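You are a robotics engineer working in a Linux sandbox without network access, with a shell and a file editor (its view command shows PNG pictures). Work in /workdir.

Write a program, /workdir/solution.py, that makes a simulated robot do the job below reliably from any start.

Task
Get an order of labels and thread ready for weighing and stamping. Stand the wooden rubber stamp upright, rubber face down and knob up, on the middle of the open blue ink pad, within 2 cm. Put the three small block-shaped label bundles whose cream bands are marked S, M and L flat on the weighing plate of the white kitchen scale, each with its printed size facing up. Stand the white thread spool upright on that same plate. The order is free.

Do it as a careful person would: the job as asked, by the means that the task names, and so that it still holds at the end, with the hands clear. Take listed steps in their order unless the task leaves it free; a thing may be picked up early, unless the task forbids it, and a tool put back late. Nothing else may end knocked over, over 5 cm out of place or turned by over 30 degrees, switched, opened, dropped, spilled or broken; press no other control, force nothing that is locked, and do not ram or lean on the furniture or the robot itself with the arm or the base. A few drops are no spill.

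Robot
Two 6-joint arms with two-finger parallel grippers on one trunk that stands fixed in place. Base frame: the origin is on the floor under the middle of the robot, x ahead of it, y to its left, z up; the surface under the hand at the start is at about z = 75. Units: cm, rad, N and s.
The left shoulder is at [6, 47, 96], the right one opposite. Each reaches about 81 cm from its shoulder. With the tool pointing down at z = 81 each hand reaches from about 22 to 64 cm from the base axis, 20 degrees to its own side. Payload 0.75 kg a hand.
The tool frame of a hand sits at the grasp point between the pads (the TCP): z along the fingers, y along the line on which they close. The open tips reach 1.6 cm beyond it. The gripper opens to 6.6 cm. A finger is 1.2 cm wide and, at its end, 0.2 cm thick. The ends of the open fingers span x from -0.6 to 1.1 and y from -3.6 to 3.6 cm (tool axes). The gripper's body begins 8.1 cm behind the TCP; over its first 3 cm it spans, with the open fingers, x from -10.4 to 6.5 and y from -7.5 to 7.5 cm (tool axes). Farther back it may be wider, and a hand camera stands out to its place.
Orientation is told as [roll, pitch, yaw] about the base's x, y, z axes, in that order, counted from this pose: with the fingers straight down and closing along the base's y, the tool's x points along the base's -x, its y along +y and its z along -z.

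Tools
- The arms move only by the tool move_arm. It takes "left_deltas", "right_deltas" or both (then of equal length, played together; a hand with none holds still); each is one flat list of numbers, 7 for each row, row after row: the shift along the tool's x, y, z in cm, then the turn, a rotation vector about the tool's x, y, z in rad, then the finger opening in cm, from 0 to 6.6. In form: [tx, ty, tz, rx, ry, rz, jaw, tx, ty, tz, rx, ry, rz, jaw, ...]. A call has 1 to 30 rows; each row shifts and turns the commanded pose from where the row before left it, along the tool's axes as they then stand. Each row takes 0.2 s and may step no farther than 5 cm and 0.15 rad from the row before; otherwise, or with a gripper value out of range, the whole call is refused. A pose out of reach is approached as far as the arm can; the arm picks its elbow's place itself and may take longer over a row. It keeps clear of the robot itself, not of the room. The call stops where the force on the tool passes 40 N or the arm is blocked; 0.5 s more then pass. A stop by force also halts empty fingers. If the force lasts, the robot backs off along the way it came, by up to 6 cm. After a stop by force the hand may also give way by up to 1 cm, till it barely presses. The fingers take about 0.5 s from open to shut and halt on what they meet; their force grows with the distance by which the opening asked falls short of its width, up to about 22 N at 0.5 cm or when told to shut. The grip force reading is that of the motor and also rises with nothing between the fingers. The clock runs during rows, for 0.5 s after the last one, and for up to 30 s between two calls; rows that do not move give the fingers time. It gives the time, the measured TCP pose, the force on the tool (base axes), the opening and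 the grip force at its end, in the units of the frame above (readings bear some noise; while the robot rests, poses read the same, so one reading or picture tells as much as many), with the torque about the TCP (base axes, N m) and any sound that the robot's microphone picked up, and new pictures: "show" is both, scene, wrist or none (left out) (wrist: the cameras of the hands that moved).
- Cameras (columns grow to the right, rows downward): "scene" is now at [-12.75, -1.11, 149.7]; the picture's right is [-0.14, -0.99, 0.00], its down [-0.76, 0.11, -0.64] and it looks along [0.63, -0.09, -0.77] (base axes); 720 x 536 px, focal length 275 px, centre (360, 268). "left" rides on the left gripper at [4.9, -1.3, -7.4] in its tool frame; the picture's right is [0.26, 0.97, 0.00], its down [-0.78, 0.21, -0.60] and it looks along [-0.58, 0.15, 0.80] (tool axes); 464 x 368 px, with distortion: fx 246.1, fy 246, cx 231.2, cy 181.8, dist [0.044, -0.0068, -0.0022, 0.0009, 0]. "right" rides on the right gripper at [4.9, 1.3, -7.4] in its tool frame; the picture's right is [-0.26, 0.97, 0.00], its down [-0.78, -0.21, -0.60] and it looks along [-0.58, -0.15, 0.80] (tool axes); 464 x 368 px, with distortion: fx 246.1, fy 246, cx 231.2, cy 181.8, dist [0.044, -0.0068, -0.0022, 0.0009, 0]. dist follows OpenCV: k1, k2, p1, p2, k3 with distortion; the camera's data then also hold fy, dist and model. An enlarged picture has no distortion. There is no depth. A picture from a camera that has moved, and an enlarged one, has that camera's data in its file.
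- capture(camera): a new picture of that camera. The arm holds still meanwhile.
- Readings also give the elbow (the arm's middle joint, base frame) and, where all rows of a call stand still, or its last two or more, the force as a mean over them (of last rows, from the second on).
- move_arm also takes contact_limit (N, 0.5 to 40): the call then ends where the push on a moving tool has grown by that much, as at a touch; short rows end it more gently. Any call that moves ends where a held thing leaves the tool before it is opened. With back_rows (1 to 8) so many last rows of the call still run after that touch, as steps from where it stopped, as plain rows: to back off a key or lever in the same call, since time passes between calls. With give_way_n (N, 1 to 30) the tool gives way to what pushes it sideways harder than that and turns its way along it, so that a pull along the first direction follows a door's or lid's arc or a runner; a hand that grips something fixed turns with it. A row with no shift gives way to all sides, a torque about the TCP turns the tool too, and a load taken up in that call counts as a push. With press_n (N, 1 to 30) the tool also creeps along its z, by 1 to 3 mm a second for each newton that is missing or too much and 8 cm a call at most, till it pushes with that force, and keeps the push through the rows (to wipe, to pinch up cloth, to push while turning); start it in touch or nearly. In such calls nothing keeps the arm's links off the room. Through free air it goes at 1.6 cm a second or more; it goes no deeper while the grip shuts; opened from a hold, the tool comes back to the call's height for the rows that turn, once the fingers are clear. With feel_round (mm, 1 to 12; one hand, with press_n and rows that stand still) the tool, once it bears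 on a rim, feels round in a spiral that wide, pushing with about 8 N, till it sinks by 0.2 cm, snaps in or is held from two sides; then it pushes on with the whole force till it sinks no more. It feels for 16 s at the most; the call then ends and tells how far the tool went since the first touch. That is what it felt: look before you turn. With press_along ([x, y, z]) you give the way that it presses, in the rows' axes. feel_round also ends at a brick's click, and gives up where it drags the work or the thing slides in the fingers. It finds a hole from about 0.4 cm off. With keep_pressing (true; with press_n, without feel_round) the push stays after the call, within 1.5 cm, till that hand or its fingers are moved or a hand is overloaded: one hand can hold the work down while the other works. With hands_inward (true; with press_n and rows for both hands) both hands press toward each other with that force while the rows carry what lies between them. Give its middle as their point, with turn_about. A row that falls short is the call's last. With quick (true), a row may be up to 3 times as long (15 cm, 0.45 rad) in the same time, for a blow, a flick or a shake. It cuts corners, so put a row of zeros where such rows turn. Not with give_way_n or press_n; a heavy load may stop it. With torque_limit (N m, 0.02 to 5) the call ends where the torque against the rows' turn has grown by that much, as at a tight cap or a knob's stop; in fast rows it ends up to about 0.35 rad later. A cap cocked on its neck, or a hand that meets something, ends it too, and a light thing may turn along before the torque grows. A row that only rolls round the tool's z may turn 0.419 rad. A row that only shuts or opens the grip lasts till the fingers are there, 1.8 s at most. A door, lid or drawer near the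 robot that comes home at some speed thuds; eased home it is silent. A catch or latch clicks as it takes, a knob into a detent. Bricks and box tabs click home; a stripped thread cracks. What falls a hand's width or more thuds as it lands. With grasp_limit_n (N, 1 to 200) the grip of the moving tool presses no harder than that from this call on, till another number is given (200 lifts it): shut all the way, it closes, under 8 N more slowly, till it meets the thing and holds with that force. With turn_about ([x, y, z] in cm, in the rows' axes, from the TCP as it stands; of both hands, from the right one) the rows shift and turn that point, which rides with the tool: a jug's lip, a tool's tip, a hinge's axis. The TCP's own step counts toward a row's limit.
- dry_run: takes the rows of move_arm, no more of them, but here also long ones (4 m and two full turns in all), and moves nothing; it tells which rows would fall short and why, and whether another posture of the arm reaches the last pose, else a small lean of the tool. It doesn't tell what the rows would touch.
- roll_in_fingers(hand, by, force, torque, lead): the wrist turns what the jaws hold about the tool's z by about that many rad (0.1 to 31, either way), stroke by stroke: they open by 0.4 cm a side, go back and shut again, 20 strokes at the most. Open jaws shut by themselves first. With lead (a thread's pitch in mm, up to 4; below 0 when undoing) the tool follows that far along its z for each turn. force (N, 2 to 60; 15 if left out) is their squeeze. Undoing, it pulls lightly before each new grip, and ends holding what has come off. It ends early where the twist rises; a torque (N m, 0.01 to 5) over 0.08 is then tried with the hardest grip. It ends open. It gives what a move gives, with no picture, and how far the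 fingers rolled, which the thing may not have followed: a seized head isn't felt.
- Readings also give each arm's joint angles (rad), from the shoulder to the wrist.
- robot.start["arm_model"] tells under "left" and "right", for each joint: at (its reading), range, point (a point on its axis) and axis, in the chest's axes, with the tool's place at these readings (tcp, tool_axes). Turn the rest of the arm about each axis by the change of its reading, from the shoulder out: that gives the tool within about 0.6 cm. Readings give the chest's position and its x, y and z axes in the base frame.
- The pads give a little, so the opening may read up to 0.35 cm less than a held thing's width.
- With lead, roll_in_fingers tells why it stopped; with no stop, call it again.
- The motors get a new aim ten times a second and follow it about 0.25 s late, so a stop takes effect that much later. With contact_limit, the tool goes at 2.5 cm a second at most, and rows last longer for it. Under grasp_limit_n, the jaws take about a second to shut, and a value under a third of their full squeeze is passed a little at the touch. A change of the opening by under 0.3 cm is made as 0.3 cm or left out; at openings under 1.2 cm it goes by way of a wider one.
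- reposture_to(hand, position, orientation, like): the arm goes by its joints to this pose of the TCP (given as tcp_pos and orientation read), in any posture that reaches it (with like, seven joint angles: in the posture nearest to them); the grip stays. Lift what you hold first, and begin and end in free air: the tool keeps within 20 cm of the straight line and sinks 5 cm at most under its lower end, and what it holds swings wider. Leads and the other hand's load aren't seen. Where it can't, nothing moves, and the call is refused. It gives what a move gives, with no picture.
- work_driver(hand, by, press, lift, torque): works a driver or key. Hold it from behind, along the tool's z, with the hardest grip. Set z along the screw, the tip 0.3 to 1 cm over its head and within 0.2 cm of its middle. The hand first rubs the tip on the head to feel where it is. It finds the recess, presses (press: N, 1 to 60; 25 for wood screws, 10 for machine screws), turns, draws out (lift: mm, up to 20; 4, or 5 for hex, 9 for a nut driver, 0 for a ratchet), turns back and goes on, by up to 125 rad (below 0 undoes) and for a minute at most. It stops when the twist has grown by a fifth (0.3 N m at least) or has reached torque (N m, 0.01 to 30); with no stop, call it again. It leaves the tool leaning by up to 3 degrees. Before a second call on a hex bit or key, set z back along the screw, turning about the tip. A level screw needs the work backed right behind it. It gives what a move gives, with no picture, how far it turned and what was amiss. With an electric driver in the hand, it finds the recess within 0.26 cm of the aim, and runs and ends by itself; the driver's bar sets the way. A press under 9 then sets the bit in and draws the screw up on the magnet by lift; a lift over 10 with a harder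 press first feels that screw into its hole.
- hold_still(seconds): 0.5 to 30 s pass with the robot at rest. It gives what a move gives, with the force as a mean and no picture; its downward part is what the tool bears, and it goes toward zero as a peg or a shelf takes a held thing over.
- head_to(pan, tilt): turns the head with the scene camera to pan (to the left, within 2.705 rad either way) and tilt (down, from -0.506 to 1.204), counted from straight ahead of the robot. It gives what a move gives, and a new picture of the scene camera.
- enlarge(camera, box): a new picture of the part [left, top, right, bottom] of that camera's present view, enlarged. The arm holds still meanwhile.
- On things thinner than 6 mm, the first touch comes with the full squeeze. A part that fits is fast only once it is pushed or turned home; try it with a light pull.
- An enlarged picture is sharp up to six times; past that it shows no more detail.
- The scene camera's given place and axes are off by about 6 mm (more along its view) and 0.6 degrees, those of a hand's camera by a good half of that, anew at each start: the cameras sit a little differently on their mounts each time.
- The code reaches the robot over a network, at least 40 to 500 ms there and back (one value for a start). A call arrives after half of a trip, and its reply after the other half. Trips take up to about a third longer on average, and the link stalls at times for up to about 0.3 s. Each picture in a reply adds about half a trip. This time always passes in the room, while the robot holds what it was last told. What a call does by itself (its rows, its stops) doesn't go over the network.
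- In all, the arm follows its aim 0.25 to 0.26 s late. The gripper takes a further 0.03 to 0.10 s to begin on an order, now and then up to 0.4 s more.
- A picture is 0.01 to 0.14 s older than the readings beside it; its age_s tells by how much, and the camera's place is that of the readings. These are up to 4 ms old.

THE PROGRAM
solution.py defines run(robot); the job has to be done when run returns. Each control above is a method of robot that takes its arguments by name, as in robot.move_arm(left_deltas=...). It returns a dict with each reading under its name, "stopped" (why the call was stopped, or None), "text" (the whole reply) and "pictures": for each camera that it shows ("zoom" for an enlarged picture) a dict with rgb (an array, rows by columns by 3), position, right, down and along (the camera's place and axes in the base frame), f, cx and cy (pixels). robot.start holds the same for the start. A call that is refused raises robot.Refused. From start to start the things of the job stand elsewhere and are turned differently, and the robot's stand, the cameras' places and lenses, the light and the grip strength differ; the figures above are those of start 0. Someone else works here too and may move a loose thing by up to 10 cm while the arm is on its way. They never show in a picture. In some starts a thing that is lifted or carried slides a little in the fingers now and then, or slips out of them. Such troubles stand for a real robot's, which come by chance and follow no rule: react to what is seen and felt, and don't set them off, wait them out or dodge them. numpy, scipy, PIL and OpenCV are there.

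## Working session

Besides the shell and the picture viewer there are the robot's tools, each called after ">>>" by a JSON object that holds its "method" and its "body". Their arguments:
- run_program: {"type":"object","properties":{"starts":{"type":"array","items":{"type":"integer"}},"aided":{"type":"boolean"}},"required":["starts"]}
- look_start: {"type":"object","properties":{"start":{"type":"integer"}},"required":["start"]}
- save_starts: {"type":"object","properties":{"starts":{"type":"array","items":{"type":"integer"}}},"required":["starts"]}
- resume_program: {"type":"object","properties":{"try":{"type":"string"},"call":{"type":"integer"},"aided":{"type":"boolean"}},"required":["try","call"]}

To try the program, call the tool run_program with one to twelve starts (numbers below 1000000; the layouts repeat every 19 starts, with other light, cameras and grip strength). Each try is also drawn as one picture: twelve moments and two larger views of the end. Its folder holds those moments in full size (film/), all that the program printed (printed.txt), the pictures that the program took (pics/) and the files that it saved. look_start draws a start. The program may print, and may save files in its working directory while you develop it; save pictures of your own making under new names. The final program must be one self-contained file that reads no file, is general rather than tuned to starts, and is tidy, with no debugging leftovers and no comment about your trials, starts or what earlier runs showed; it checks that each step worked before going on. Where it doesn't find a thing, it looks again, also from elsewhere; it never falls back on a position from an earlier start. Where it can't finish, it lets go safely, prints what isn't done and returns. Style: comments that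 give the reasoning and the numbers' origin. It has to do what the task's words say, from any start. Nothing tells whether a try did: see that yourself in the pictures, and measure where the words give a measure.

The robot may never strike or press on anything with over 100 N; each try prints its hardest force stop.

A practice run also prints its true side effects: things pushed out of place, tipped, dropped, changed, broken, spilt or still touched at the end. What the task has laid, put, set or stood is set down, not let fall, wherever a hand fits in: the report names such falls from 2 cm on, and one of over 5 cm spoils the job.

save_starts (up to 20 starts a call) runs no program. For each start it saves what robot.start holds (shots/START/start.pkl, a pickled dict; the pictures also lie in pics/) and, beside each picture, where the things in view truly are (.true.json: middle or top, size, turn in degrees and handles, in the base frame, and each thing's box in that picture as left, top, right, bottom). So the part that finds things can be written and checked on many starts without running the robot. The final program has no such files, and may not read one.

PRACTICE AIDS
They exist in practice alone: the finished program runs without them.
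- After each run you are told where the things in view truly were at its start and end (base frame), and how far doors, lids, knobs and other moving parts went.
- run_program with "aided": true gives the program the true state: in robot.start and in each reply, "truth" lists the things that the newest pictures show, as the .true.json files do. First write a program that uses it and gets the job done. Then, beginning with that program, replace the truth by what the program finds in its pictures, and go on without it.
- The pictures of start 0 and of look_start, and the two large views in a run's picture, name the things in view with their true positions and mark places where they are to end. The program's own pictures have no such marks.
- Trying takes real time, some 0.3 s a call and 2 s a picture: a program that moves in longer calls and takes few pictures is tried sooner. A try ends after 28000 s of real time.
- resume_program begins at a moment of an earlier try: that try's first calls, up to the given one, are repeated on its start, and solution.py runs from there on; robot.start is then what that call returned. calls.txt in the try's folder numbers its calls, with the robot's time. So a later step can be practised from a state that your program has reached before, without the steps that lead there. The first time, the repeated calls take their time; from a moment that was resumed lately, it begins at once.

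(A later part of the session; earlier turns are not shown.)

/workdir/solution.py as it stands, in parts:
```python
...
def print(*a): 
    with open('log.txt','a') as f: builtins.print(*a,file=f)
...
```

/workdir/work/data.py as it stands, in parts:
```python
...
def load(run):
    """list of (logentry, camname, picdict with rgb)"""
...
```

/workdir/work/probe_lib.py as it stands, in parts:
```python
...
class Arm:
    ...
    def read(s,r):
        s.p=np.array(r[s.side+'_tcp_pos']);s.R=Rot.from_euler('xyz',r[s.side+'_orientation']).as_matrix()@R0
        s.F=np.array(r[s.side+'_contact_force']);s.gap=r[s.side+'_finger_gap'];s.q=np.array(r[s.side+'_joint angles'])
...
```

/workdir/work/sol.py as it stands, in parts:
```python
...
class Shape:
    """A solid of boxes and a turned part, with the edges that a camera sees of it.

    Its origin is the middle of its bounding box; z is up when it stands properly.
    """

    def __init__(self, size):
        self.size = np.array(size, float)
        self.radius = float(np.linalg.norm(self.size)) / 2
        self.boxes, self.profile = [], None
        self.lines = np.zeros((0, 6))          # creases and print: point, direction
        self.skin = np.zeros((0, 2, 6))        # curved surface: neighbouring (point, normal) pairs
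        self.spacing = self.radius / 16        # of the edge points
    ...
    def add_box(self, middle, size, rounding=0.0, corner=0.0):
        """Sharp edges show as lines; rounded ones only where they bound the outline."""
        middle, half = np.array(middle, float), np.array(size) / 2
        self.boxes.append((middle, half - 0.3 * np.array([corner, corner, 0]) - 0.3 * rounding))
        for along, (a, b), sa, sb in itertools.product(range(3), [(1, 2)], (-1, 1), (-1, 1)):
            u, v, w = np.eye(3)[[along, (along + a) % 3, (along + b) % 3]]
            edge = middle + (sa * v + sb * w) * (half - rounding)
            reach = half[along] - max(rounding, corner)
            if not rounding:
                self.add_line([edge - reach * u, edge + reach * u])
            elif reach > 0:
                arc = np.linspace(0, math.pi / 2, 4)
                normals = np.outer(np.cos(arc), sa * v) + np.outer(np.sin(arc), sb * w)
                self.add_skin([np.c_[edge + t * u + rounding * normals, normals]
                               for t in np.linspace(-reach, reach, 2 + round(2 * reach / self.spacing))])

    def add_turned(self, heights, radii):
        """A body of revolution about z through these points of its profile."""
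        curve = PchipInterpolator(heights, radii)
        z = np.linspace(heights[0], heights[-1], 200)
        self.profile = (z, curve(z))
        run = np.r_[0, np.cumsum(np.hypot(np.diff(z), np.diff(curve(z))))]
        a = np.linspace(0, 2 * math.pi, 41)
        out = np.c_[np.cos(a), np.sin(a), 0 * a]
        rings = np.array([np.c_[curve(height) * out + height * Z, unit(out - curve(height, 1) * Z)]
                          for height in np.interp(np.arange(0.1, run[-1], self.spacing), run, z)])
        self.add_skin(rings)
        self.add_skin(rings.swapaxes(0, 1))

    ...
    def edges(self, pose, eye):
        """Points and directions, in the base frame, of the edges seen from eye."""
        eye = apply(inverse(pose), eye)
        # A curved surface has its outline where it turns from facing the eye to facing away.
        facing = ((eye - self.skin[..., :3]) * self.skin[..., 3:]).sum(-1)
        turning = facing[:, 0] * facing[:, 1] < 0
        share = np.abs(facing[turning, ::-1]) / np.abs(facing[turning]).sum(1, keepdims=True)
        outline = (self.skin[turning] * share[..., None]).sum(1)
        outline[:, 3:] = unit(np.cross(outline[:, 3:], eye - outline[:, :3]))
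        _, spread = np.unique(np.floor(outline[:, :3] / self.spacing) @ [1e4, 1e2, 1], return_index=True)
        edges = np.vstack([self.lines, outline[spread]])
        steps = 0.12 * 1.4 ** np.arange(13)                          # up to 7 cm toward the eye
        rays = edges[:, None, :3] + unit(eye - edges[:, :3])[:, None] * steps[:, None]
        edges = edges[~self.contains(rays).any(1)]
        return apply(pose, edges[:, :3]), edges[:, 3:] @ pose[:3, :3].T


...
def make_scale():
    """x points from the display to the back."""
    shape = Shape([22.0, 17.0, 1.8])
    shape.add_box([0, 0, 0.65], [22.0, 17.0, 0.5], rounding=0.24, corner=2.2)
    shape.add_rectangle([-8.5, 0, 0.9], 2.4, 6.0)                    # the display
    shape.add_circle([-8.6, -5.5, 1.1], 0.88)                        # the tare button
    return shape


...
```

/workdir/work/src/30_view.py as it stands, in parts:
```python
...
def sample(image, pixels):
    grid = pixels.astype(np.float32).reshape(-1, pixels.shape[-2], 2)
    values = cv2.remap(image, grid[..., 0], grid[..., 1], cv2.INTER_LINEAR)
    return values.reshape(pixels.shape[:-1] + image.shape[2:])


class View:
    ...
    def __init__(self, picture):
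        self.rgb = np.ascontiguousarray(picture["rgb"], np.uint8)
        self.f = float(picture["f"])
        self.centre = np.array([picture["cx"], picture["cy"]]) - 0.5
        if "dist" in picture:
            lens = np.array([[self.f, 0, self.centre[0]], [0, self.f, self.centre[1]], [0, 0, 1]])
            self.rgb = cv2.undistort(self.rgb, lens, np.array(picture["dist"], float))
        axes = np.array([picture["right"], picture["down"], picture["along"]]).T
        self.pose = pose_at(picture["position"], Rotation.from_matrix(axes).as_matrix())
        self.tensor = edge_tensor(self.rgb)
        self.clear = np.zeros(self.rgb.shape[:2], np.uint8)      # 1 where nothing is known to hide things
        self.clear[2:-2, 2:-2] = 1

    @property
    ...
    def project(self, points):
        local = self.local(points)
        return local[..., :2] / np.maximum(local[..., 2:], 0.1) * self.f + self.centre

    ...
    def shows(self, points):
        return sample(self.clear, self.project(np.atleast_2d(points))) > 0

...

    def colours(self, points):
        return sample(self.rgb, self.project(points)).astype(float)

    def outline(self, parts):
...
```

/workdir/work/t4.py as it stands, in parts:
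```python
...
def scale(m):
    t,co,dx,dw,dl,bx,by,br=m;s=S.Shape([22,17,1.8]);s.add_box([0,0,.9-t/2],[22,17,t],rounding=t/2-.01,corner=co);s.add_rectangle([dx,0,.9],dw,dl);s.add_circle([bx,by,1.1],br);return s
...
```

```bash
cd /workdir; cat work/t3.py; cat work/t2.py; cat work/mont.py; ls runs/003_start1 runs/003_start1/pics; cat runs/003_start1/calls.txt | cut -c1-150 | head -12
```

```text
from t2 import *
from scipy.optimize import least_squares
# finger silhouette model: x0,x1 at tip; slopes of -x edge, +x edge; thickness slope
def fpts(m,gap):
    x0,x1,s0,s1,sy,th=m;P=[];W=[]
    for s in(-1,1):
        for a,b,n in[((x0,0,1.6),(x0-s0*4.5,0,1.6-4.5),18),((x1,th,1.6),(x1+s1*2.5,th+sy*2.5,1.6-2.5),12),((x0,0,1.6),(x1,0,1.6),0)]:
            if n==0:continue
            a=(np.array(a)+[0,gap/2,0])*[1,s,1];b=(np.array(b)+[0,gap/2,0])*[1,s,1]
            P+=list(a+(b-a)*((np.arange(n)+.5)/n)[:,None]);W+=[S.unit(b-a)]*n
        a=(np.array([x0,0,1.6])+[0,gap/2,0])*[1,s,1];b=(np.array([x1,0,1.6])+[0,gap/2,0])*[1,s,1]
        P+=list(a+(b-a)*((np.arange(6)+.5)/6)[:,None]);W+=[S.unit(b-a)]*6
    return np.array(P),np.array(W)
class F:
    def __init__(s,m,gap):s.P,s.W=fpts(m,gap)
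    def edges(s,pose,eye):return S.apply(pose,s.P),s.W@pose[:3,:3].T
G={}
for s in range(19):
    d=pickle.load(open(f'shots/{s}/start.pkl','rb'))
    for c in('left','right'):G[s,c]=[(S.View(d['pictures'][c]),tcp(d,c),d[c+'_finger_gap'])]
for run,s in[('003_start0',0),('003_start1',1),('003_start4',4),('003_start13',13),('004_start8',8),('002_start0',0)][:5]:
    for e,c,p in load('runs/'+run)[0]:
        if c in('left','right') and e['tag'] in('scale','jaw'):G[s,c].append((S.View(p),tcp(e,c),e[c+'_finger_gap']))
m=np.array([-.1,.95,.22,.25,.2,.2]);off={k:np.zeros(3) for k in G}
def score(k,o):
    t=0
    for v,T,g in G[k]:
        _,_,d,c=v.match([(F(m,g),T@S.pose_at(o))],2);t+=(c*np.exp(-(d/1.5)**2)).sum()
    return t
rng=np.random.default_rng(0)
for it in range(5):
    if it in(0,2):
      for k in G:
        v,T,g=G[k][0];C=[off[k]]
        for i in range(25):
            T0=T@S.pose_at(rng.normal(0,.35,3));M=v.refine([(F(m,g),T0)],T0[:3,3],[.5,.5,.5,0,0,0],(12,8,5,3,2))
            C.append((S.inverse(T)@M@T0)[:3,3])
        off[k]=max(C,key=lambda o:score(k,o))
    obs=[]
    for k in G:
        for v,T,g in G[k]:
            f=F(m,g);po=T@S.pose_at(off[k]);P,_=f.edges(po,0);pts,n,d,c=v.match([(f,po)],4)
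            idx=[int(np.argmin(np.abs(P-q).sum(1))) for q in pts]
            obs.append((k,v,T,g,idx,n,(v.project(pts)*n).sum(1)+d,c))
    K=list(G)
    def res(x):
        mm=np.r_[x[:5],.2];O=x[5:].reshape(-1,3);r=[O.ravel()/.35];cache={}
        for k,v,T,g,idx,n,tg,c in obs:
            if g not in cache:cache[g]=fpts(mm,g)[0]
            r.append(((v.project(S.apply(T,cache[g][idx]+O[K.index(k)]))*n).sum(1)-tg)*c*.7)
        return np.concatenate(r)
    r=least_squares(res,np.r_[m[:5],np.ravel([off[k] for k in K])],loss='soft_l1',max_nfev=12)
    m=np.r_[r.x[:5],.2];O=r.x[5:].reshape(-1,3);off=dict(zip(K,O))
    print(it,np.round(m,3).tolist(),O.mean(0),O.std(0),np.median(np.abs(r.fun)))
print(O[0::2].mean(0),O[1::2].mean(0),np.abs(O).max(0))
ims=[]
for k in[(8,'right'),(1,'left'),(5,'left')]:
    for v,T,g in G[k][:5]: ims.append(draw(v,[(F(m,g),T@S.pose_at(off[k]))],1))
cv2.imwrite('work/a.png',np.vstack([np.hstack(ims[1:5]),np.hstack(ims[7:11])])[...,::-1])
pickle.dump(off,open('work/mount.pkl','wb'))
# true hand-camera poses from all things in view
from t1 import *
import sys
FING=np.array([[-.6,0,1.9],[1.4,0,1.9],[-.6,.5,1.9],[1.4,.5,1.9],[-1.9,0,-5],[3.4,0,-4.5],[-1.9,2.4,-4],[3.4,2.4,-4]])
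def tcp(e,side): return S.pose_at(e[side+'_tcp_pos'],Rot.from_euler('xyz',e[side+'_orientation']).as_matrix()@np.diag([-1.,1,-1]))
def handview(e,c,p):
    v=S.View(p);t=tcp(e,c);g=e[c+'_finger_gap']/2-.3
    for s in(-1,1): v.hide(S.apply(t,(FING+[0,g,0])*[1,s,1]),4)
    return v,t
def truepose(v,P):
    P=[(s,p) for s,p in P if v.local(p[:3,3])[2]>5 and np.abs(v.project(p[:3,3])-v.centre).max()<420]
    best=None;rng=np.random.default_rng(0)
    inits=[np.eye(4)]
    for s,p in P:
        if v.shows(p[:3,3])[0]:
            for a,q in v.locate(s,[S.pose_at(p[:3,3],S.turn(S.Z*d*S.DEG)@p[:3,:3]) for d in(0,-6,6)],0.13*np.linalg.norm(p[:3,3]-v.eye)+1,[1,1,1,0,0,.1],2)[:1]:
                r=np.cross(S.unit(p[:3,3]-v.eye),S.unit(q[:3,3]-v.eye))
                for sp in(0,-3,3):
                    inits.append(S.pose_at(v.eye,S.turn(S.unit(q[:3,3]-v.eye)*sp*S.DEG)@S.turn(r))@S.pose_at(-v.eye))
    for M0 in inits:
        M=v.refine([(s,M0@p) for s,p in P],v.eye,[1,1,1,.1,.1,.1],(16,12,9,6,4,3,2,2))@M0
        _,_,o,c=v.match([(s,M@p) for s,p in P],2);sc=(c*np.exp(-(o/1.5)**2)).sum()
        if best is None or sc>best[0]:best=(sc,len(o),M)
    return best,P
if __name__=='__main__':
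    ims=[];OUT=[]
    for run in['003_start0','003_start1','003_start4','003_start13']:
        D,LOG=load('runs/'+run);T=truth(LOG);P0=parts(T)
        for e,c,p in D:
            if c not in('left','right'):continue
            v,t=handview(e,c,p)
            (sc,n,M),P=truepose(v,P0)
            true=S.inverse(M)@t
            OUT.append((run,c,e,t,true,sc,n,p['file']))
            az=np.arctan2(t[1,3]-(47 if c=='left' else -47),t[0,3]-6);A=S.turn(-az*S.Z)
            if run in sys.argv: print(run[4:],c[0],e['tag'][:6].ljust(6),'%3d/%3d'%(sc,n),'rot',A@np.degrees(S.turn_vector(true[:3,:3]@t[:3,:3].T)),'t',A@(true[:3,3]-t[:3,3]),np.array(e[c+'_joint angles'])[[0,1,3,4,5,6]])
            if run=='003_start4':
                im=draw(v,[(s,M@q) for s,q in P],1);im[v.clear==0]//=2;im[v.clear==0]+=np.array([0,0,50],np.uint8);ims.append(im)
    pickle.dump(OUT,open('work/true_poses.pkl','wb'))
    ims=ims[1:11:2]+ims[12:22:2]
    cv2.imwrite('work/a.png',np.vstack([np.hstack(ims[i:i+5]) for i in(0,5)])[...,::-1])
import sys
from PIL import Image, ImageDraw
def mont(files,out,cols=3,scale=1.0):
    ims=[Image.open(f).convert('RGB') for f in files]
    w=max(i.width for i in ims); h=max(i.height for i in ims)
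    rows=(len(ims)+cols-1)//cols
    W=Image.new('RGB',(w*cols,h*rows))
    for k,(i,f) in enumerate(zip(ims,files)):
        W.paste(i,(w*(k%cols),h*(k//cols)))
        ImageDraw.Draw(W).text((w*(k%cols)+3,h*(k//cols)+3),'/'.join(f.split('/')[-3:]),fill=(255,255,0))
    if scale!=1: W=W.resize((int(W.width*scale),int(W.height*scale)),Image.LANCZOS)
    W.save(out)
if __name__=='__main__':
    mont(sys.argv[4:],sys.argv[1],int(sys.argv[2]),float(sys.argv[3]))
runs/003_start1:
calls.txt
film
film.png
log.pkl
pics
printed.txt
solution.py

runs/003_start1/pics:
000_left.json
000_left.png
000_right.json
000_right.png
000_scene.json
000_scene.png
003_scene.json
003_scene.png
004_zoom.json
004_zoom.png
005_zoom.json
005_zoom.png
006_zoom.json
006_zoom.png
007_zoom.json
007_zoom.png
008_right.json
008_right.png
010_right.json
010_right.png
011_right.json
011_right.png
012_right.json
012_right.png
014_right.json
014_right.png
015_right.json
015_right.png
017_right.json
017_right.png
019_right.json
019_right.png
021_right.json
021_right.png
023_right.json
023_right.png
027_left.json
027_left.png
028_left.json
028_left.png
030_left.json
030_left.png
031_left.json
031_left.png
033_left.json
033_left.png
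034_left.json
034_left.png
037_left.json
037_left.png
038_left.json
038_left.png
040_left.json
040_left.png
042_left.json
042_left.png
1 2.5 s move_arm
2 4.5 s move_arm
3 5.9 s head_to
4 6.3 s enlarge
5 6.8 s enlarge
6 7.2 s enlarge
7 7.6 s enlarge
8 11.2 s move_arm
9 12.6 s move_arm
10 14.7 s move_arm
11 18.1 s move_arm
12 19.8 s move_arm
```

```bash
cd /workdir; cat > work/t5.py <<'E'
import sys;sys.path.insert(0,'work')
from data import *
from scipy.spatial.transform import Rotation as Rot
def joints(side,P,R):
    s=np.array([6,47*side,96.]);w=P-20*R[:,2]-s
    r=np.hypot(w[0],w[1]);D=np.hypot(r,w[2]);a=np.arctan2(w[1],w[0])
    L1,L2=30.6,30.
    el=np.arctan2(w[2],r)
    up=el+np.arccos(np.clip((L1**2+D*D-L2**2)/(2*L1*D),-1,1))
    fo=el-np.arccos(np.clip((L2**2+D*D-L1**2)/(2*L2*D),-1,1))
    F=Rot.from_euler('ZY',[a,-fo]).as_matrix()
    T=F.T@R
    pitch=np.arccos(T[0,2]);r4=np.arctan2(T[1,2],-T[2,2]);r6=np.arctan2(T[0,1],-T[0,0])
    return np.array([a,np.pi/2-up,up-fo,r4,pitch,r6,D])
for run in['runs/004_start8','runs/003_start1']:
    LOG=pickle.load(open(run+'/log.pkl','rb'))
    for e in LOG[::3]:
        if 'aim' in e:
            sd=e['aim'][0];P=np.array(e[sd+'_tcp_pos']);R=Rot.from_euler('xyz',e[sd+'_orientation']).as_matrix()@np.diag([-1.,1,-1])
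            print(sd,joints(1 if sd=='left' else -1,P,R),np.array(e[sd+'_joint angles'])[[0,1,3,4,5,6]],np.array(e[sd+'_contact_force']))
E
python3 work/t5.py
```

```text
right [ 0.94  0.66  0.52  0.09  2.19 -0.2  58.59] [ 0.94  0.47  0.71  0.09  2.19 -0.2 ] [-16.2 -22.  -17.4]
right [ 1.    0.91  0.92  0.33  0.7  -0.83 54.26] [ 1.    0.71  1.12  0.33  0.7  -0.83] [-13.6 -21.7  -0.9]
right [ 1.    0.91  0.91  0.33  0.7  -0.83 54.4 ] [ 1.    0.72  1.11  0.33  0.7  -0.83] [ -7.5 -11.8   0.6]
right [ 0.65  0.83  0.96  0.54  0.87 -1.24 53.72] [ 0.65  0.64  1.16  0.55  0.87 -1.24] [-19.1 -14.4  -1.7]
right [ 0.74  1.42  0.26  0.45  0.93 -1.06 60.08] [ 0.74  1.23  0.45  0.45  0.93 -1.06] [-25.5 -22.9   3.6]
right [ 0.74  1.41  0.35  0.46  0.9  -1.09 59.69] [ 0.74  1.22  0.54  0.46  0.9  -1.09] [14.  12.1 -0.8]
right [ 0.71  1.21  0.72  0.52  0.84 -1.19 56.73] [ 0.71  1.02  0.91  0.52  0.84 -1.19] [23.9 20.7 -6.7]
right [ 0.68  1.08  0.84  0.53  0.84 -1.23 55.32] [ 0.68  0.89  1.03  0.53  0.84 -1.23] [19.8 18.6 -6.5]
left [-0.28  0.45  2.07 -1.04  0.72  2.14 30.82] [ 0.28  0.26  2.27  1.04  0.71 -2.14] [3.2 0.1 5.8]
left [-1.28  0.14  1.97  0.73  0.87 -1.55 33.51] [ 1.28 -0.06  2.16 -0.73  0.87  1.55] [-1.8 11.5 -1.7]
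left [-1.29  0.17  1.97  0.74  0.86 -1.56 33.49] [ 1.28 -0.02  2.17 -0.74  0.86  1.56] [ 0.4  1.6 -8.5]
right [ 0.69  0.85  1.02 -0.    1.27  0.   52.96] [ 0.69  0.65  1.21 -0.    1.27  0.  ] [3.7 2.2 6.2]
right [ 0.49  0.48  1.66  0.    1.03 -0.68 40.93] [ 0.49  0.28  1.85  0.    1.03 -0.68] [13.6  8.3 -2.3]
right [ 0.68  0.43  1.72 -0.    1.   -0.76 39.46] [ 0.68  0.24  1.92 -0.    1.   -0.76] [11.9 10.1 -4.5]
right [ 0.24  0.71  1.24  0.01  1.19 -1.   49.36] [ 0.24  0.52  1.43  0.01  1.19 -1.  ] [-17.7  -3.8  -0.8]
right [ 0.08 -0.23  2.01  0.01  1.36  0.07 32.56] [ 0.08 -0.43  2.2   0.01  1.36  0.07] [10.9  2.4  2.4]
left [-1.13  1.02  0.79  0.65  0.96 -1.18 55.9 ] [ 1.13  0.82  0.99 -0.65  0.96  1.17] [-10.   23.4  -0.8]
left [-0.69  0.97  0.81 -0.01  1.14  0.   55.75] [ 0.69  0.77  1.    0.01  1.14 -0.01] [ 3.9 -4.2  4.5]
left [-0.78  0.98  0.78 -0.01  1.03  0.   56.06] [ 0.78  0.79  0.97  0.01  1.03 -0.  ] [ 4.  -4.   6.1]
left [-0.63  0.61  1.42 -0.01  1.1   0.01 45.96] [ 0.63  0.41  1.61  0.01  1.1  -0.01] [ 3.9 -1.6  6.3]
```

```bash
cd /workdir; time python3 work/t3.py; python3 work/mont.py work/b.png 4 1 runs/003_start1/pics/0{08,10,11,12,27,28,30,31}_*t.png
```

```text
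0 [-0.092, 0.837, 0.2, 0.245, 0.3, 0.2] [-0.01 -0.02 -0.07] [0.28 0.24 0.35] 0.2886672977421397
1 [-0.113, 0.831, 0.186, 0.239, 0.335, 0.2] [-0.01 -0.02 -0.07] [0.28 0.24 0.36] 0.36726761160752497
2 [-0.118, 0.83, 0.183, 0.241, 0.331, 0.2] [-0.01 -0.02 -0.07] [0.28 0.24 0.36] 0.391163593035592
3 [-0.121, 0.831, 0.18, 0.243, 0.324, 0.2] [-0.01 -0.02 -0.07] [0.28 0.24 0.36] 0.41522620092200063
4 [-0.122, 0.831, 0.179, 0.244, 0.322, 0.2] [-0.01 -0.02 -0.07] [0.28 0.24 0.36] 0.41900714112790194
[ 0.01 -0.09 -0.12] [-0.03  0.06 -0.03] [0.86 0.55 0.93]
real	0m16.306s
user	0m20.302s
sys	0m0.503s
```

View /workdir/work/a.png

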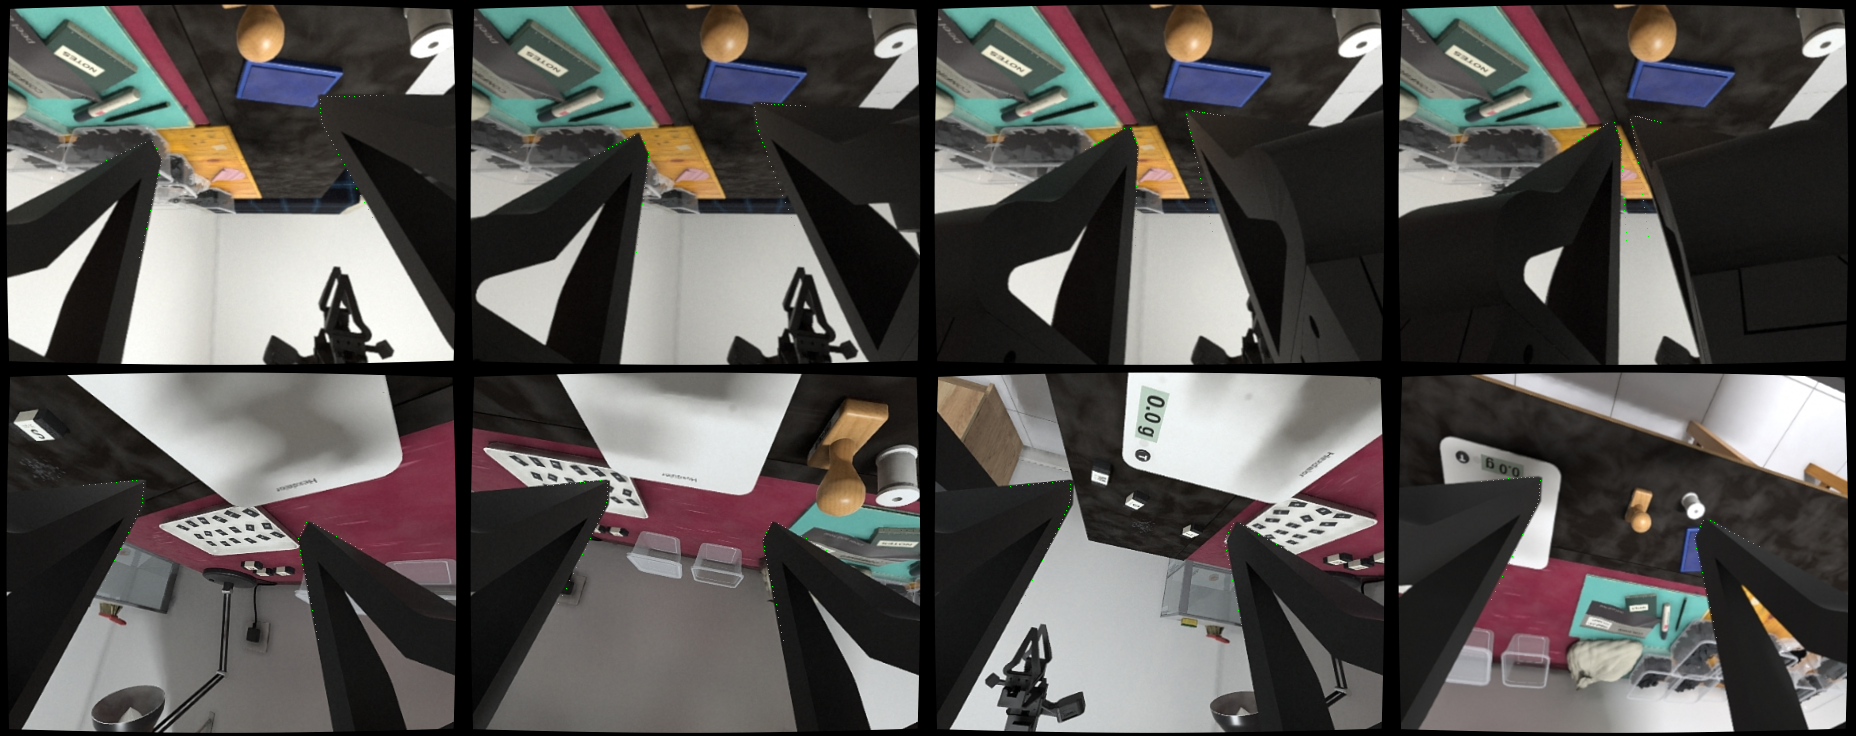

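View /workdir/work/b.png

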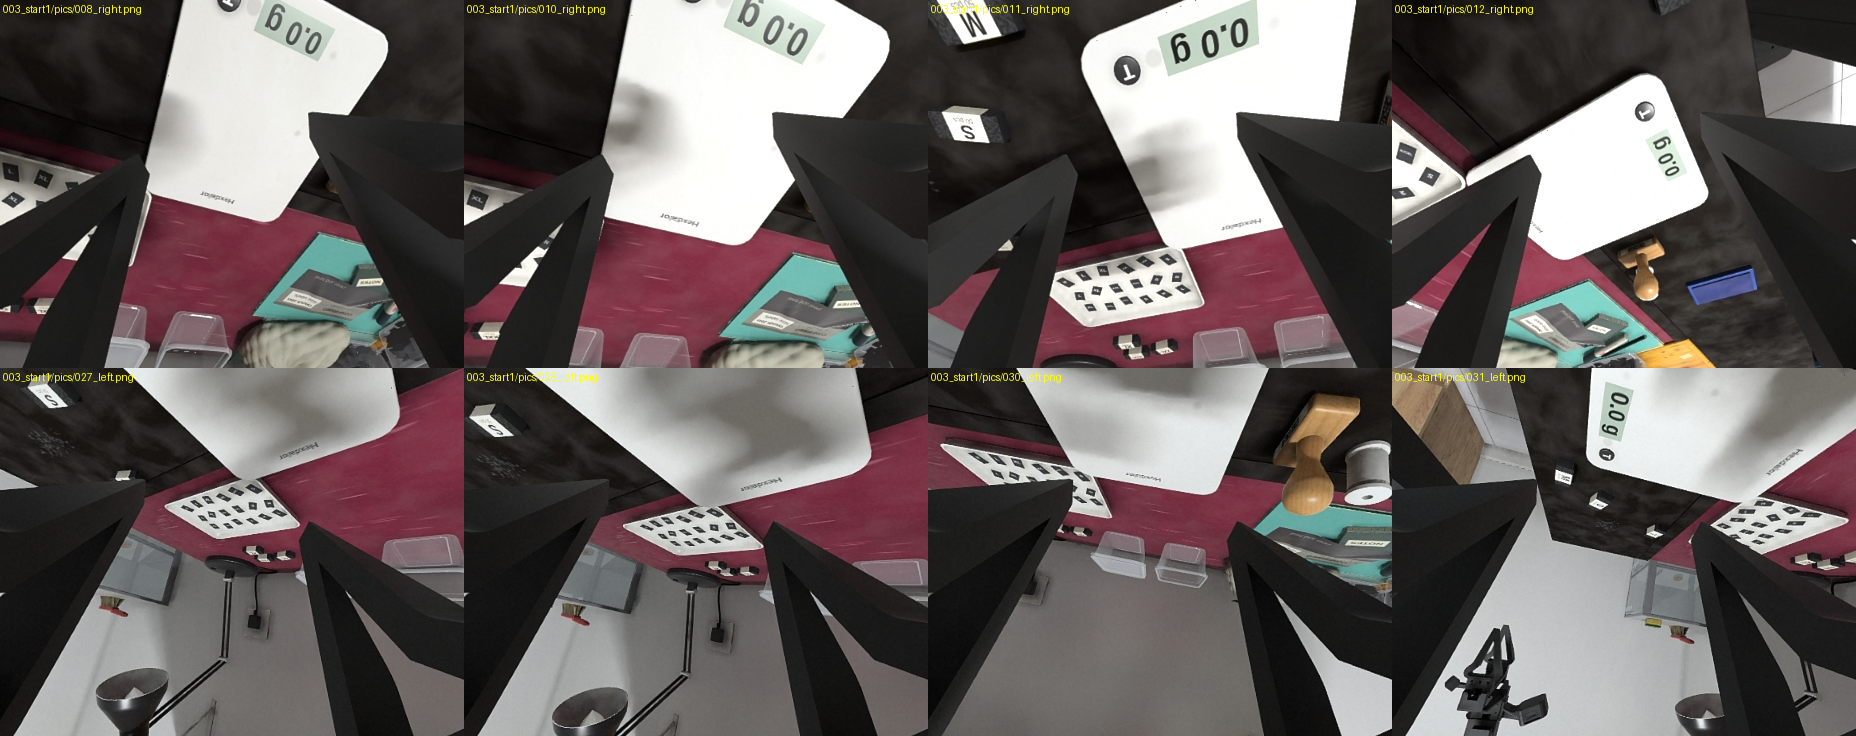

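```bash
cd /workdir; python3 - <<'E'
import json,glob
for i in range(19):
    T=json.load(open(sorted(glob.glob(f'shots/{i}/pics/*scene.true.json'))[0]))['things']
    g=lambda n:[(t['centre'][0],t['centre'][1],t['yaw']) for t in T if t['name']==n]
    f=lambda L:' '.join('(%g %g %d)'%x for x in L)
    print(i,'sc',f(g('kitchen scale')),'pad',f(g('ink pad')),'st',f(g('rubber stamp')),'sp',f(g('thread spool')),'b',f(g('label bundle')))
E
cat work/t1.py | head -30; cat work/t4.py | head -40
```

```text
0 sc (39 -5 -90) pad (40 23.5 129) st (43.7 13.8 0) sp (30.7 14.4 78) b (44.9 -20.8 15) (36.2 -19.1 143) (26.7 -20.2 40)
1 sc (49 -10 -90) pad (42.1 20.6 -5) st (49.9 3.7 0) sp (51.8 9.3 3) b (40.6 -28.9 -113) (35 -23.4 -97) (52.7 -35.7 71)
2 sc (44 -10 -90) pad (47.1 8.9 -54) st (35.2 15.1 0) sp (29 2.8 -15) b (50 -24.5 -145) (31.3 -31.2 -64) (41.2 -35 172)
3 sc (44 0 -90) pad (45 39.9 -65) st (43.8 16.8 0) sp (31.5 11.8 -167) b (33.3 -18.9 101) (40.2 -16.6 -149) (44.6 -22.4 -151)
4 sc (49 0 -90) pad (48.4 38.4 -174) st (40 19.3 0) sp (47.2 29 -163) b (54.2 -23.7 -30) (43.6 -17.1 80) (37.2 -29.8 -135)
5 sc (49 -5 -90) pad (47.6 32.7 18) st (41.5 17 0) sp (38.2 25.6 -92) b (38.9 -22 21) (50.8 -29.8 -113) (41.9 -31.8 153)
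6 sc (44 0 -90) pad (35.2 25.1 -177) st (49.7 26.9 0) sp (38.5 15.8 76) b (44.3 -15.7 10) (31.8 -25.9 120) (42.4 -34.9 -103)
7 sc (44 -10 -90) pad (48.5 29.5 -99) st (50.1 13.8 0) sp (28.8 -3.9 167) b (35.4 -30.7 130) (29.9 -26.8 90) (46.9 -42.1 158)
8 sc (39 -10 -90) pad (35.5 29 160) st (37.3 15.6 0) sp (24.5 20.5 163) b (44.2 -29.6 155) (27.2 -29.1 -11) (27.9 -35.1 -126)
9 sc (49 -10 -90) pad (47.7 20.5 -34) st (52.7 8.2 0) sp (42.5 2.4 172) b (54 -36.7 119) (41 -33.1 106) (50 -30.7 154)
10 sc (44 -5 -90) pad (32.6 19.7 22) st (50.2 20.8 0) sp (30.8 10.7 -102) b (45.4 -20 -97) (36.4 -24.3 -27) (28.3 -27.9 -143)
11 sc (39 -5 -90) pad (44.4 32.4 -6) st (44.7 14.2 0) sp (23 20.2 128) b (37.7 -32.6 -12) (32 -21.3 107) (43.4 -19.4 -74)
12 sc (44 -10 -90) pad (37.2 18.4 -80) st (48.7 2.9 0) sp (27.8 9.1 -90) b (46.4 -34.8 128) (39.9 -25.4 119) (34.3 -23.4 85)
13 sc (39 -5 -90) pad (43.8 17.1 -93) st (30.2 7.9 0) sp (21.7 10.2 -144) b (35.6 -20.9 -179) (28 -28.6 -66) (44.9 -22.3 -71)
14 sc  pad (45.9 20.1 -96) st (43.9 7.9 0) sp (28.3 -0.8 93) b (47.2 -26.5 169) (32.9 -24.9 -72) (35.1 -35 -46)
15 sc (44 -5 -90) pad (35.9 24.1 152) st (44.2 8.8 0) sp (47.8 19.7 -94) b (39 -27.4 -135) (27.5 -13.8 -82) (30.2 -24 57)
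16 sc (44 -10 -90) pad (48.2 17.1 -9) st (44.6 5.3 0) sp (33.2 20.1 131) b (43.6 -30.2 91) (36.3 -36 53) (34.2 -23.8 10)
17 sc (49 -10 -90) pad (52.1 27.9 166) st (43.2 2.5 0) sp (41.3 18.9 144) b (55.3 -28.2 -140) (35.9 -30.8 47) (37.7 -23.9 -14)
18 sc (44 -10 -90) pad (45.9 30 -175) st (40.9 17.7 0) sp (47.6 14.4 95) b (50.5 -32.8 -142) (34.2 -34.8 -52) (41.2 -23.1 -128)
from data import *
import sol as S, time
from scipy.spatial.transform import Rotation as Rot
SH={'label bundle':S.BUNDLE,'thread spool':S.SPOOL,'rubber stamp':S.STAMP,'ink pad':S.PAD,'kitchen scale':S.SCALE}
def parts(T):
    o=[]
    for n,sh in SH.items():
        for t in T.get(n,[]):
            y=t['yaw']+(90 if n=='kitchen scale' else 0)
            o.append((sh,S.pose_at([*t['centre'][:2],75+sh.size[2]/2],S.turn(S.Z*y*S.DEG))))
    return o
def draw(v,ps,k=2,col=(0,255,0),im=None):
    if im is None: im=cv2.resize(v.rgb,None,fx=k,fy=k,interpolation=cv2.INTER_CUBIC)
    if ps:
        _,px,_=v.outline(ps)
        for u in px:
            if np.abs(u).max()<5000: cv2.circle(im,tuple(np.rint((u+.5)*k-.5).astype(int).tolist()),0,col,-1)
    return im
if __name__=='__main__':
    ims=[]
    for run in['003_start0','003_start1','003_start4','003_start13']:
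        D,LOG=load('runs/'+run);T=truth(LOG);P=parts(T)
        for e,c,p in D:
            if c!='zoom':continue
            v=S.View(p);fit=[]
            for sh,po in P:
                if not v.shows(po[:3,3])[0]:continue
                t0=time.time()
                cs=v.candidates(sh,[po@S.pose_at(axes=S.turn(S.Z*a*S.DEG)) for a in (range(0,180,10) if sh in(S.BUNDLE,S.PAD,S.STAMP) else [0])],2.5,4)
                rs=[v.refine([(sh,c)],c[:3,3],[1,1,0,0,0,.2*(sh is not S.SPOOL)])@c for c in cs]
from t2 import *
def stamp(m):
    s=S.Shape([6.2,3.2,7.8]);z0,z1,ro,r0,zn,rn,r2,r3,r4,r5=m
    s.add_box([0,0,(z0+z1)/2],[6.2,3.2,z1-z0],rounding=ro);s.add_turned([z1,zn,1.3,2.2,3.0,3.5,3.9],[r0,rn,r2,r3,r4,r5,0]);return s
def spool(m):
    rt,f,h,R=m;s=S.Shape([2.8,2.8,4.3]);s.add_turned([-2.15,-f-.01,-f,f,f+.01,2.15],[R,R,rt,rt,R,R])
    for e in(-1,1):s.add_circle(2.15*e*S.Z,R);s.add_circle((f+.01)*e*S.Z,R);s.add_circle(2.15*e*S.Z,h)
    return s
def pad(m):
    h,ro,a,b,z=m;s=S.Shape([11,7.2,1.15]);s.add_box([0,0,h/2-.575],[11,7.2,h],rounding=ro);s.add_rectangle(z*S.Z,a,b);return s
def bundle(m):
    B,w,h,L=m;s=S.Shape([L,w,h]);s.add_box([0,0,0],s.size)
    for x in(-B/2,B/2):s.add_line(np.array([[0,1,1],[0,-1,1],[0,-1,-1],[0,1,-1]])*s.size/2+x*S.X,closed=True)
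    return s
def scale(m):
    t,co,dx,dw,dl,bx,by,br=m;s=S.Shape([22,17,1.8]);s.add_box([0,0,.9-t/2],[22,17,t],rounding=t/2-.01,corner=co);s.add_rectangle([dx,0,.9],dw,dl);s.add_circle([bx,by,1.1],br);return s
SET={'stamp':(S.STAMP,stamp,[-3.5,-2.1,.25,.87,-.4,.72,1.42,1.58,1.38,.9]),'spool':(S.SPOOL,spool,[1.25,1.85,.35,1.4]),'pad':(S.PAD,pad,[.95,.2,9.8,6,.55]),'bundle':(S.BUNDLE,bundle,[2.56,2.24,1.36,4.8]),'scale':(S.SCALE,scale,[.5,2.2,-8.5,2.4,6,-8.6,-5.5,.88])}
V=[]
for run in['003_start0','003_start1','003_start4','003_start13','004_start8']:
    D,LOG=load('runs/'+run);P=parts(truth(LOG))
    for e,c,p in D:
        if c=='zoom' and p['f']>1000 and e['tag']!='hand':V.append((S.View(p),P,[1,1,.3,0,0,.1]))
        elif c=='zoom' and p['position'][2]<120:V.append((S.View(p),P,[1,1,1,.05,.05,.1]))
        elif c=='left' and e['tag'] in('rubber stamp','thread spool','scale'):V.append((handview(e,c,p)[0],P,[1,1,1,.04,.04,.1]))
for name,(sh,mk,m) in SET.items():
    O=[]
    for v,P,fr in V:
        if name in('bundle','scale','pad') and v.f<1000:continue
        for s,po in P:
            if s is sh and v.shows(po[:3,3])[0] and v.pixels_per_cm(po[:3,3])>11:
                a,q=v.locate(sh,[po@S.pose_at(axes=S.turn(S.Z*d*S.DEG)) for d in(0,5,-5)],3,fr,6)[0]
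                if a>.4:O.append([v,q,fr])
    def sc(m,upd=False):
        s=mk(m);t=[]
        for o in O:
            v,q,fr=o;q=v.refine([(s,q)],q[:3,3],np.array(fr)*.2,(3,2))@q
            if upd:o[1]=q
            _,_,d,c=v.match([(s,q)],3);t.append((c*np.exp(-(d/1.2)**2)).mean())
        return np.mean(t)
    m=np.array(m);b=sc(m,True);b0=b
```

```bash
cd /workdir; cat > work/src/10_base.py <<'E'
"""Stand the stamp on the ink pad; put bundles S, M and L and the spool on the scale.

The program goes round one loop: look at the table with the head camera, choose a
thing that is not yet where it belongs, move it, look again.  It ends when a look
shows everything in place.  So a thing that was shifted, has slipped or fell over
needs no special bookkeeping: the next look finds it as it lies.

Units are cm, rad and N.  A pose is a 4 x 4 matrix into the robot's base frame.
"""
import itertools
import math
from collections import namedtuple

import cv2
import numpy as np
from scipy.interpolate import PchipInterpolator
from scipy.spatial.transform import Rotation

TABLE = 75.0                       # height of the table top (robot's description)
DEG = math.pi / 180
X, Y, Z = np.eye(3)


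class Trouble(Exception):
    """A step did not work; the arm withdraws and the table is looked at anew."""


# ---------------------------------------------------------------- poses

def pose_at(place=(0, 0, 0), axes=np.eye(3)):
    pose = np.eye(4)
    pose[:3, :3], pose[:3, 3] = axes, place
    return pose


def turn(vector):
    """The matrix of a rotation vector."""
    return cv2.Rodrigues(np.asarray(vector, float))[0]


def turn_vector(axes):
    return Rotation.from_matrix(axes).as_rotvec()


def apply(pose, points):
    """Points of a pose's own frame in the base frame; pose may be a stack of poses."""
    if pose.ndim > 2:
        return np.asarray(points) @ pose[:, :3, :3].swapaxes(1, 2) + pose[:, None, :3, 3]
    return np.asarray(points) @ pose[:3, :3].T + pose[:3, 3]


def inverse(pose):
    return pose_at(-pose[:3, :3].T @ pose[:3, 3], pose[:3, :3].T)


def shifted(pose, by):
    moved = pose.copy()
    moved[..., :3, 3] += by
    return moved


def turned(pose, vector):
    """Turned on the spot, about an axis of the base frame."""
    return pose_at(pose[:3, 3], turn(vector) @ pose[:3, :3])


def backed(pose, by):
    """A tool's pose, drawn back along its fingers."""
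    return shifted(pose, -by * pose[..., :3, 2])


def unit(vectors):
    return vectors / (np.linalg.norm(vectors, axis=-1, keepdims=True) + 1e-9)


def distance(a, b):
    """Between two poses, along the table."""
    return np.linalg.norm(a[..., :2, 3] - b[..., :2, 3], axis=-1)


def angle_between(a, b):
    return np.arccos(np.clip(((a[..., :3, :3] * b[..., :3, :3]).sum((-1, -2)) - 1) / 2, -1, 1))


def grid(xs, ys, zs):
    return np.array(list(itertools.product(xs, ys, zs)), float)
E
cat > work/src/20_shapes.py <<'E'


# ---------------------------------------------------------------- the things' shapes

Grip = namedtuple("Grip", "point closing width depth effort")   # depth: of the tips, past the point


class Shape:
    """A solid of boxes and a turned part, with the edges that a camera sees of it.

    Its origin is the middle of its bounding box; z is up when it stands properly.
    """

    def __init__(self, size):
        self.size = np.array(size, float)
        self.radius = float(np.linalg.norm(self.size)) / 2
        self.boxes, self.profile = [], None
        self.lines = np.zeros((0, 6))          # creases and print: point, direction
        self.skin = np.zeros((0, 2, 6))        # curved surface: neighbouring (point, normal) pairs
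        self.hull = np.zeros((0, 3))           # outermost points, to keep clear of other things
        self.spacing = self.radius / 16        # of the edge points
        self.grips = []
        self.rests = []                        # (axes, period of yaw) of the ways it can lie
        self.paint = None                      # tells whether the colours in a view fit

    def add_line(self, corners, closed=False):
        corners = np.array(corners, float)
        if closed:
            corners = np.vstack([corners, corners[:1]])
        steps = np.diff(corners, axis=0)
        run = np.r_[0, np.cumsum(np.linalg.norm(steps, axis=1))]
        count = max(2, round(run[-1] / self.spacing))
        at = (np.arange(count) + 0.5) * run[-1] / count
        leg = np.searchsorted(run, at) - 1
        way = unit(steps[leg])
        self.lines = np.vstack([self.lines, np.c_[corners[leg] + way * (at - run[leg])[:, None], way]])

    def add_rectangle(self, middle, length, width):
        self.add_line(middle + np.array([[1, 1, 0], [-1, 1, 0], [-1, -1, 0], [1, -1, 0]])
                      * [length / 2, width / 2, 0], closed=True)

    def add_circle(self, middle, radius):
        self.add_line(middle + radius * compass(60), closed=True)

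    def add_skin(self, strips):
        strips = np.array(strips)
        pairs = np.stack([strips[:, :-1], strips[:, 1:]], axis=2)
        self.skin = np.vstack([self.skin, pairs.reshape(-1, 2, 6)])

    def add_box(self, middle, size, rounding=0.0, corner=0.0):
        """Sharp edges show as lines; rounded ones only where they bound the outline."""
        middle, half = np.array(middle, float), np.array(size) / 2
        self.boxes.append((middle, half - 0.3 * np.array([corner, corner, 0]) - 0.3 * rounding))
        self.hull = np.vstack([self.hull, middle + half * grid((-1, 0, 1), (-1, 1), (-1, 1))])
        for along, sv, sw in itertools.product(range(3), (-1, 1), (-1, 1)):
            u, v, w = np.roll(np.eye(3), -along, axis=0)
            edge = middle + (sv * v + sw * w) * (half - rounding)
            reach = half[along] - max(rounding, corner)
            if not rounding:
                self.add_line([edge - reach * u, edge + reach * u])
            elif reach > 0:
                arc = np.linspace(0, math.pi / 2, 4)
                normals = np.outer(np.cos(arc), sv * v) + np.outer(np.sin(arc), sw * w)
                self.add_skin([np.c_[edge + t * u + rounding * normals, normals]
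                               for t in np.linspace(-reach, reach, 2 + round(2 * reach / self.spacing))])

    def add_turned(self, heights, radii):
        """A body of revolution about z through these points of its profile."""
        curve = PchipInterpolator(heights, radii)
        z = np.linspace(heights[0], heights[-1], 200)
        self.profile = (z, curve(z))
        self.hull = np.vstack([self.hull] + [r * compass(8) + h * Z for h, r in zip(heights, radii)])
        run = np.r_[0, np.cumsum(np.hypot(np.diff(z), np.diff(curve(z))))]
        out = compass(40)[np.r_[:40, 0]]
        rings = np.array([np.c_[curve(height) * out + height * Z, unit(out - curve(height, 1) * Z)]
                          for height in np.interp(np.arange(0.1, run[-1], self.spacing), run, z)])
        self.add_skin(rings)
        self.add_skin(rings.swapaxes(0, 1))

    def contains(self, points, skin=0.04):
        inside = np.zeros(points.shape[:-1], bool)
        for middle, half in self.boxes:
            inside |= (np.abs(points - middle) < half - skin).all(-1)
        if self.profile is not None:
            radius = np.interp(points[..., 2], *self.profile, left=0, right=0)
            inside |= np.hypot(points[..., 0], points[..., 1]) < radius - skin
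        return inside

    def edges(self, pose, eye):
        """Points and directions, in the base frame, of the edges seen from eye."""
        eye = apply(inverse(pose), eye)
        # A curved surface has its outline where it turns from facing the eye to facing away.
        facing = ((eye - self.skin[..., :3]) * self.skin[..., 3:]).sum(-1)
        turning = facing[:, 0] * facing[:, 1] < 0
        share = np.abs(facing[turning, ::-1]) / np.abs(facing[turning]).sum(1, keepdims=True)
        outline = (self.skin[turning] * share[..., None]).sum(1)
        outline[:, 3:] = unit(np.cross(outline[:, 3:], eye - outline[:, :3]))
        _, spread = np.unique(np.floor(outline[:, :3] / self.spacing) @ [1e4, 1e2, 1], return_index=True)
        edges = np.vstack([self.lines, outline[spread]])
        steps = 0.12 * 1.4 ** np.arange(13)                          # up to 7 cm toward the eye
        rays = edges[:, None, :3] + unit(eye - edges[:, :3])[:, None] * steps[:, None]
        edges = edges[~self.contains(rays).any(1)]
        return apply(pose, edges[:, :3]), edges[:, 3:] @ pose[:3, :3].T

    def resting(self, place, floor, axes):
        """Its pose when it lies at place, turned like this, on a surface of this height."""
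        return pose_at([place[0], place[1], floor - (self.hull @ axes[2]).min()], axes)

    def poses(self, place, floor, rests, step):
        """Its poses at place for these ways of lying, in steps of yaw."""
        return [self.resting(place, floor, turn(yaw * DEG * Z) @ axes)
                for axes, period in rests for yaw in range(0, period, step)]


def compass(count):
    """Level unit vectors, evenly spread."""
    a = np.arange(count) * 2 * math.pi / count
    return np.c_[np.cos(a), np.sin(a), 0 * a]


# Exposure and colour cast vary, so the colour tests are loose: they only have to
# tell the things from clutter whose edges happen to fit.

def is_white(r, g, b):
    return min(r, g, b) > max(70, 0.6 * max(r, g, b))


def is_blue(r, g, b):
    return b > 1.25 * max(r, g) + 5


def is_wooden(r, g, b):
    return r > 1.25 * b + 10 and r > g > max(b, 0.5 * r)


def bundle_paint(colour):
    band = colour(grid((-0.9, -0.6, 0.6, 0.9), (-0.7, 0, 0.7), (-0.3, 0.3)))
    ends = [colour(grid((x,), (-0.7, 0, 0.7), (-0.3, 0.3))) for x in (-2.1, 2.1)]
    return is_white(*band) and band.sum() > 1.5 * min(end.sum() for end in ends)


# All sizes below are the things' own, as measured on enlarged pictures of them.

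def make_bundle():
    """x is its length; the size is printed on the z side of the band."""
    shape = Shape([4.8, 2.24, 1.36])
    shape.add_box([0, 0, 0], shape.size)
    for x in (-BAND / 2, BAND / 2):
        shape.add_line(np.array([[0, 1, 1], [0, -1, 1], [0, -1, -1], [0, 1, -1]]) * shape.size / 2
                       + x * X, closed=True)
    # Taken lengthwise it leaves the open fingers only 0.9 cm a side, hence the effort.
    shape.grips = [Grip(0 * Z, axis, width, 0.35, effort)
                   for axis, width, effort in zip((X, Y, Z), shape.size, (2.5, 0.0, 0.0))]
    shape.rests = [(np.eye(3), 180), (turn(90 * DEG * X), 180), (turn(90 * DEG * Y), 180)]
    shape.paint = bundle_paint
    return shape


def make_spool():
    shape = Shape([2.8, 2.8, 4.3])
    shape.add_turned([-2.15, -1.86, -1.85, 1.85, 1.86, 2.15], [1.4, 1.4, 1.27, 1.27, 1.4, 1.4])
    for end in (-1, 1):
        shape.add_circle(2.15 * end * Z, 1.4)
        shape.add_circle(1.86 * end * Z, 1.4)
        shape.add_circle(2.15 * end * Z, 0.35)
    shape.grips = [Grip(0 * Z, axis, 2.8, 0.9, 0.0) for axis in compass(24)[:12]]
    shape.rests = [(np.eye(3), 1), (turn(90 * DEG * X), 180)]
    shape.paint = lambda colour: is_white(*colour(grid((-0.7, 0.7), (-0.7, 0.7), (-1.5, 0, 1.5))))
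    return shape


def make_stamp():
    shape = Shape([6.2, 3.2, 7.8])
    shape.add_box([0, 0, -2.92], [6.2, 3.2, 1.44], rounding=0.3)     # the block over the rubber
    shape.add_turned([-2.2, -0.7, 1.3, 2.2, 3.0, 3.5, 3.9], [0.97, 0.75, 1.4, 1.6, 1.4, 0.85, 0.0])
    shape.hull = np.vstack([shape.hull, grid((-2.9, 0, 2.9), (-1.4, 1.4), (-3.9,))])
    shape.grips = [Grip(2.2 * Z, axis, 3.2, 1.3, 0.0) for axis in compass(24)[:12]]     # the knob
    # Toppled over its short side, the knob lies 1.5 cm lower than the block's middle, 4.7 cm away.
    shape.rests = [(np.eye(3), 180), (turn(90 * DEG * X), 360), (turn(108 * DEG * Y), 360)]
    shape.paint = lambda colour: is_wooden(*colour(np.vstack([grid((-0.7, 0.7), (-0.7, 0.7), (1.5, 2.7)),
                                                              grid((-2, 2), (0,), (-2.8,))])))
    return shape


def make_pad():
    shape = Shape([11.0, 7.2, 1.15])
    shape.add_box([0, 0, -0.1], [11.0, 7.2, 0.95], rounding=0.2)
    shape.add_rectangle(0.55 * Z, *FELT)
    shape.rests = [(np.eye(3), 180)]
    shape.paint = lambda colour: is_blue(*colour(grid((-4.3, -3.5, 0, 3.5, 4.3), (-2.5, 0, 2.5), (0.5,))))
    return shape


def make_scale():
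    """x points from the display to the back."""
    shape = Shape([22.0, 17.0, 1.8])
    shape.add_box([0, 0, 0.65], [22.0, 17.0, 0.5], rounding=0.24, corner=2.2)
    shape.add_rectangle([-8.5, 0, 0.9], 2.4, 6.0)                    # the display
    shape.add_circle([-8.6, -5.5, 1.1], 0.88)                        # the tare button
    shape.hull = np.vstack([shape.hull, -0.9 * Z])                   # its foot is hidden under the top
    shape.rests = [(np.eye(3), 360)]
    shape.paint = lambda colour: is_white(*colour(grid((-6, -2, 2, 6, 10), (-7, -3, 3, 7), (0.9,))))
    return shape


BAND = 2.56                        # length of a bundle's cream band
FELT = (9.8, 6.0)                  # the inked area of the pad
PLATE_MIDDLE = np.array([1.8, 0, 0.9])     # the weighing area on the scale, behind the display
PLATE_HALF = np.array([7.0, 7.3])
BUNDLE, SPOOL, STAMP, PAD, SCALE = make_bundle(), make_spool(), make_stamp(), make_pad(), make_scale()
E
python3 - <<'E'
p='/workdir/work/src/30_view.py'
s=open(p).read()
s=s.replace('''        if "dist" in picture:
            lens = np.array([[self.f, 0, self.centre[0]], [0, self.f, self.centre[1]], [0, 0, 1]])
            self.rgb = cv2.undistort(self.rgb, lens, np.array(picture["dist"], float))
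''','''        self.clear = np.ones(self.rgb.shape[:2], np.uint8)       # 1 where nothing is known to hide things
        if "dist" in picture:
            lens = np.array([[self.f, 0, self.centre[0]], [0, self.f, self.centre[1]], [0, 0, 1]])
            self.rgb, self.clear = (cv2.undistort(image, lens, np.array(picture["dist"], float))
                                    for image in (self.rgb, self.clear))
        self.clear = cv2.erode(self.clear, np.ones((7, 7)), borderValue=0)
''')
s=s.replace('''        self.clear = np.zeros(self.rgb.shape[:2], np.uint8)      # 1 where nothing is known to hide things
        self.clear[2:-2, 2:-2] = 1
''','')
s=s.replace('''    def colours(self, points):
        return sample(self.rgb, self.project(points)).astype(float)
''','''    def paint_fits(self, shape, pose):
        def colour(points):
            points = apply(pose, points)
            seen = self.shows(points)
            return np.median(sample(self.rgb, self.project(points))[seen if seen.any() else ~seen], axis=0)
        return shape.paint(colour)
''')
open(p,'w').write(s)
E
```

```text
(no output)
```

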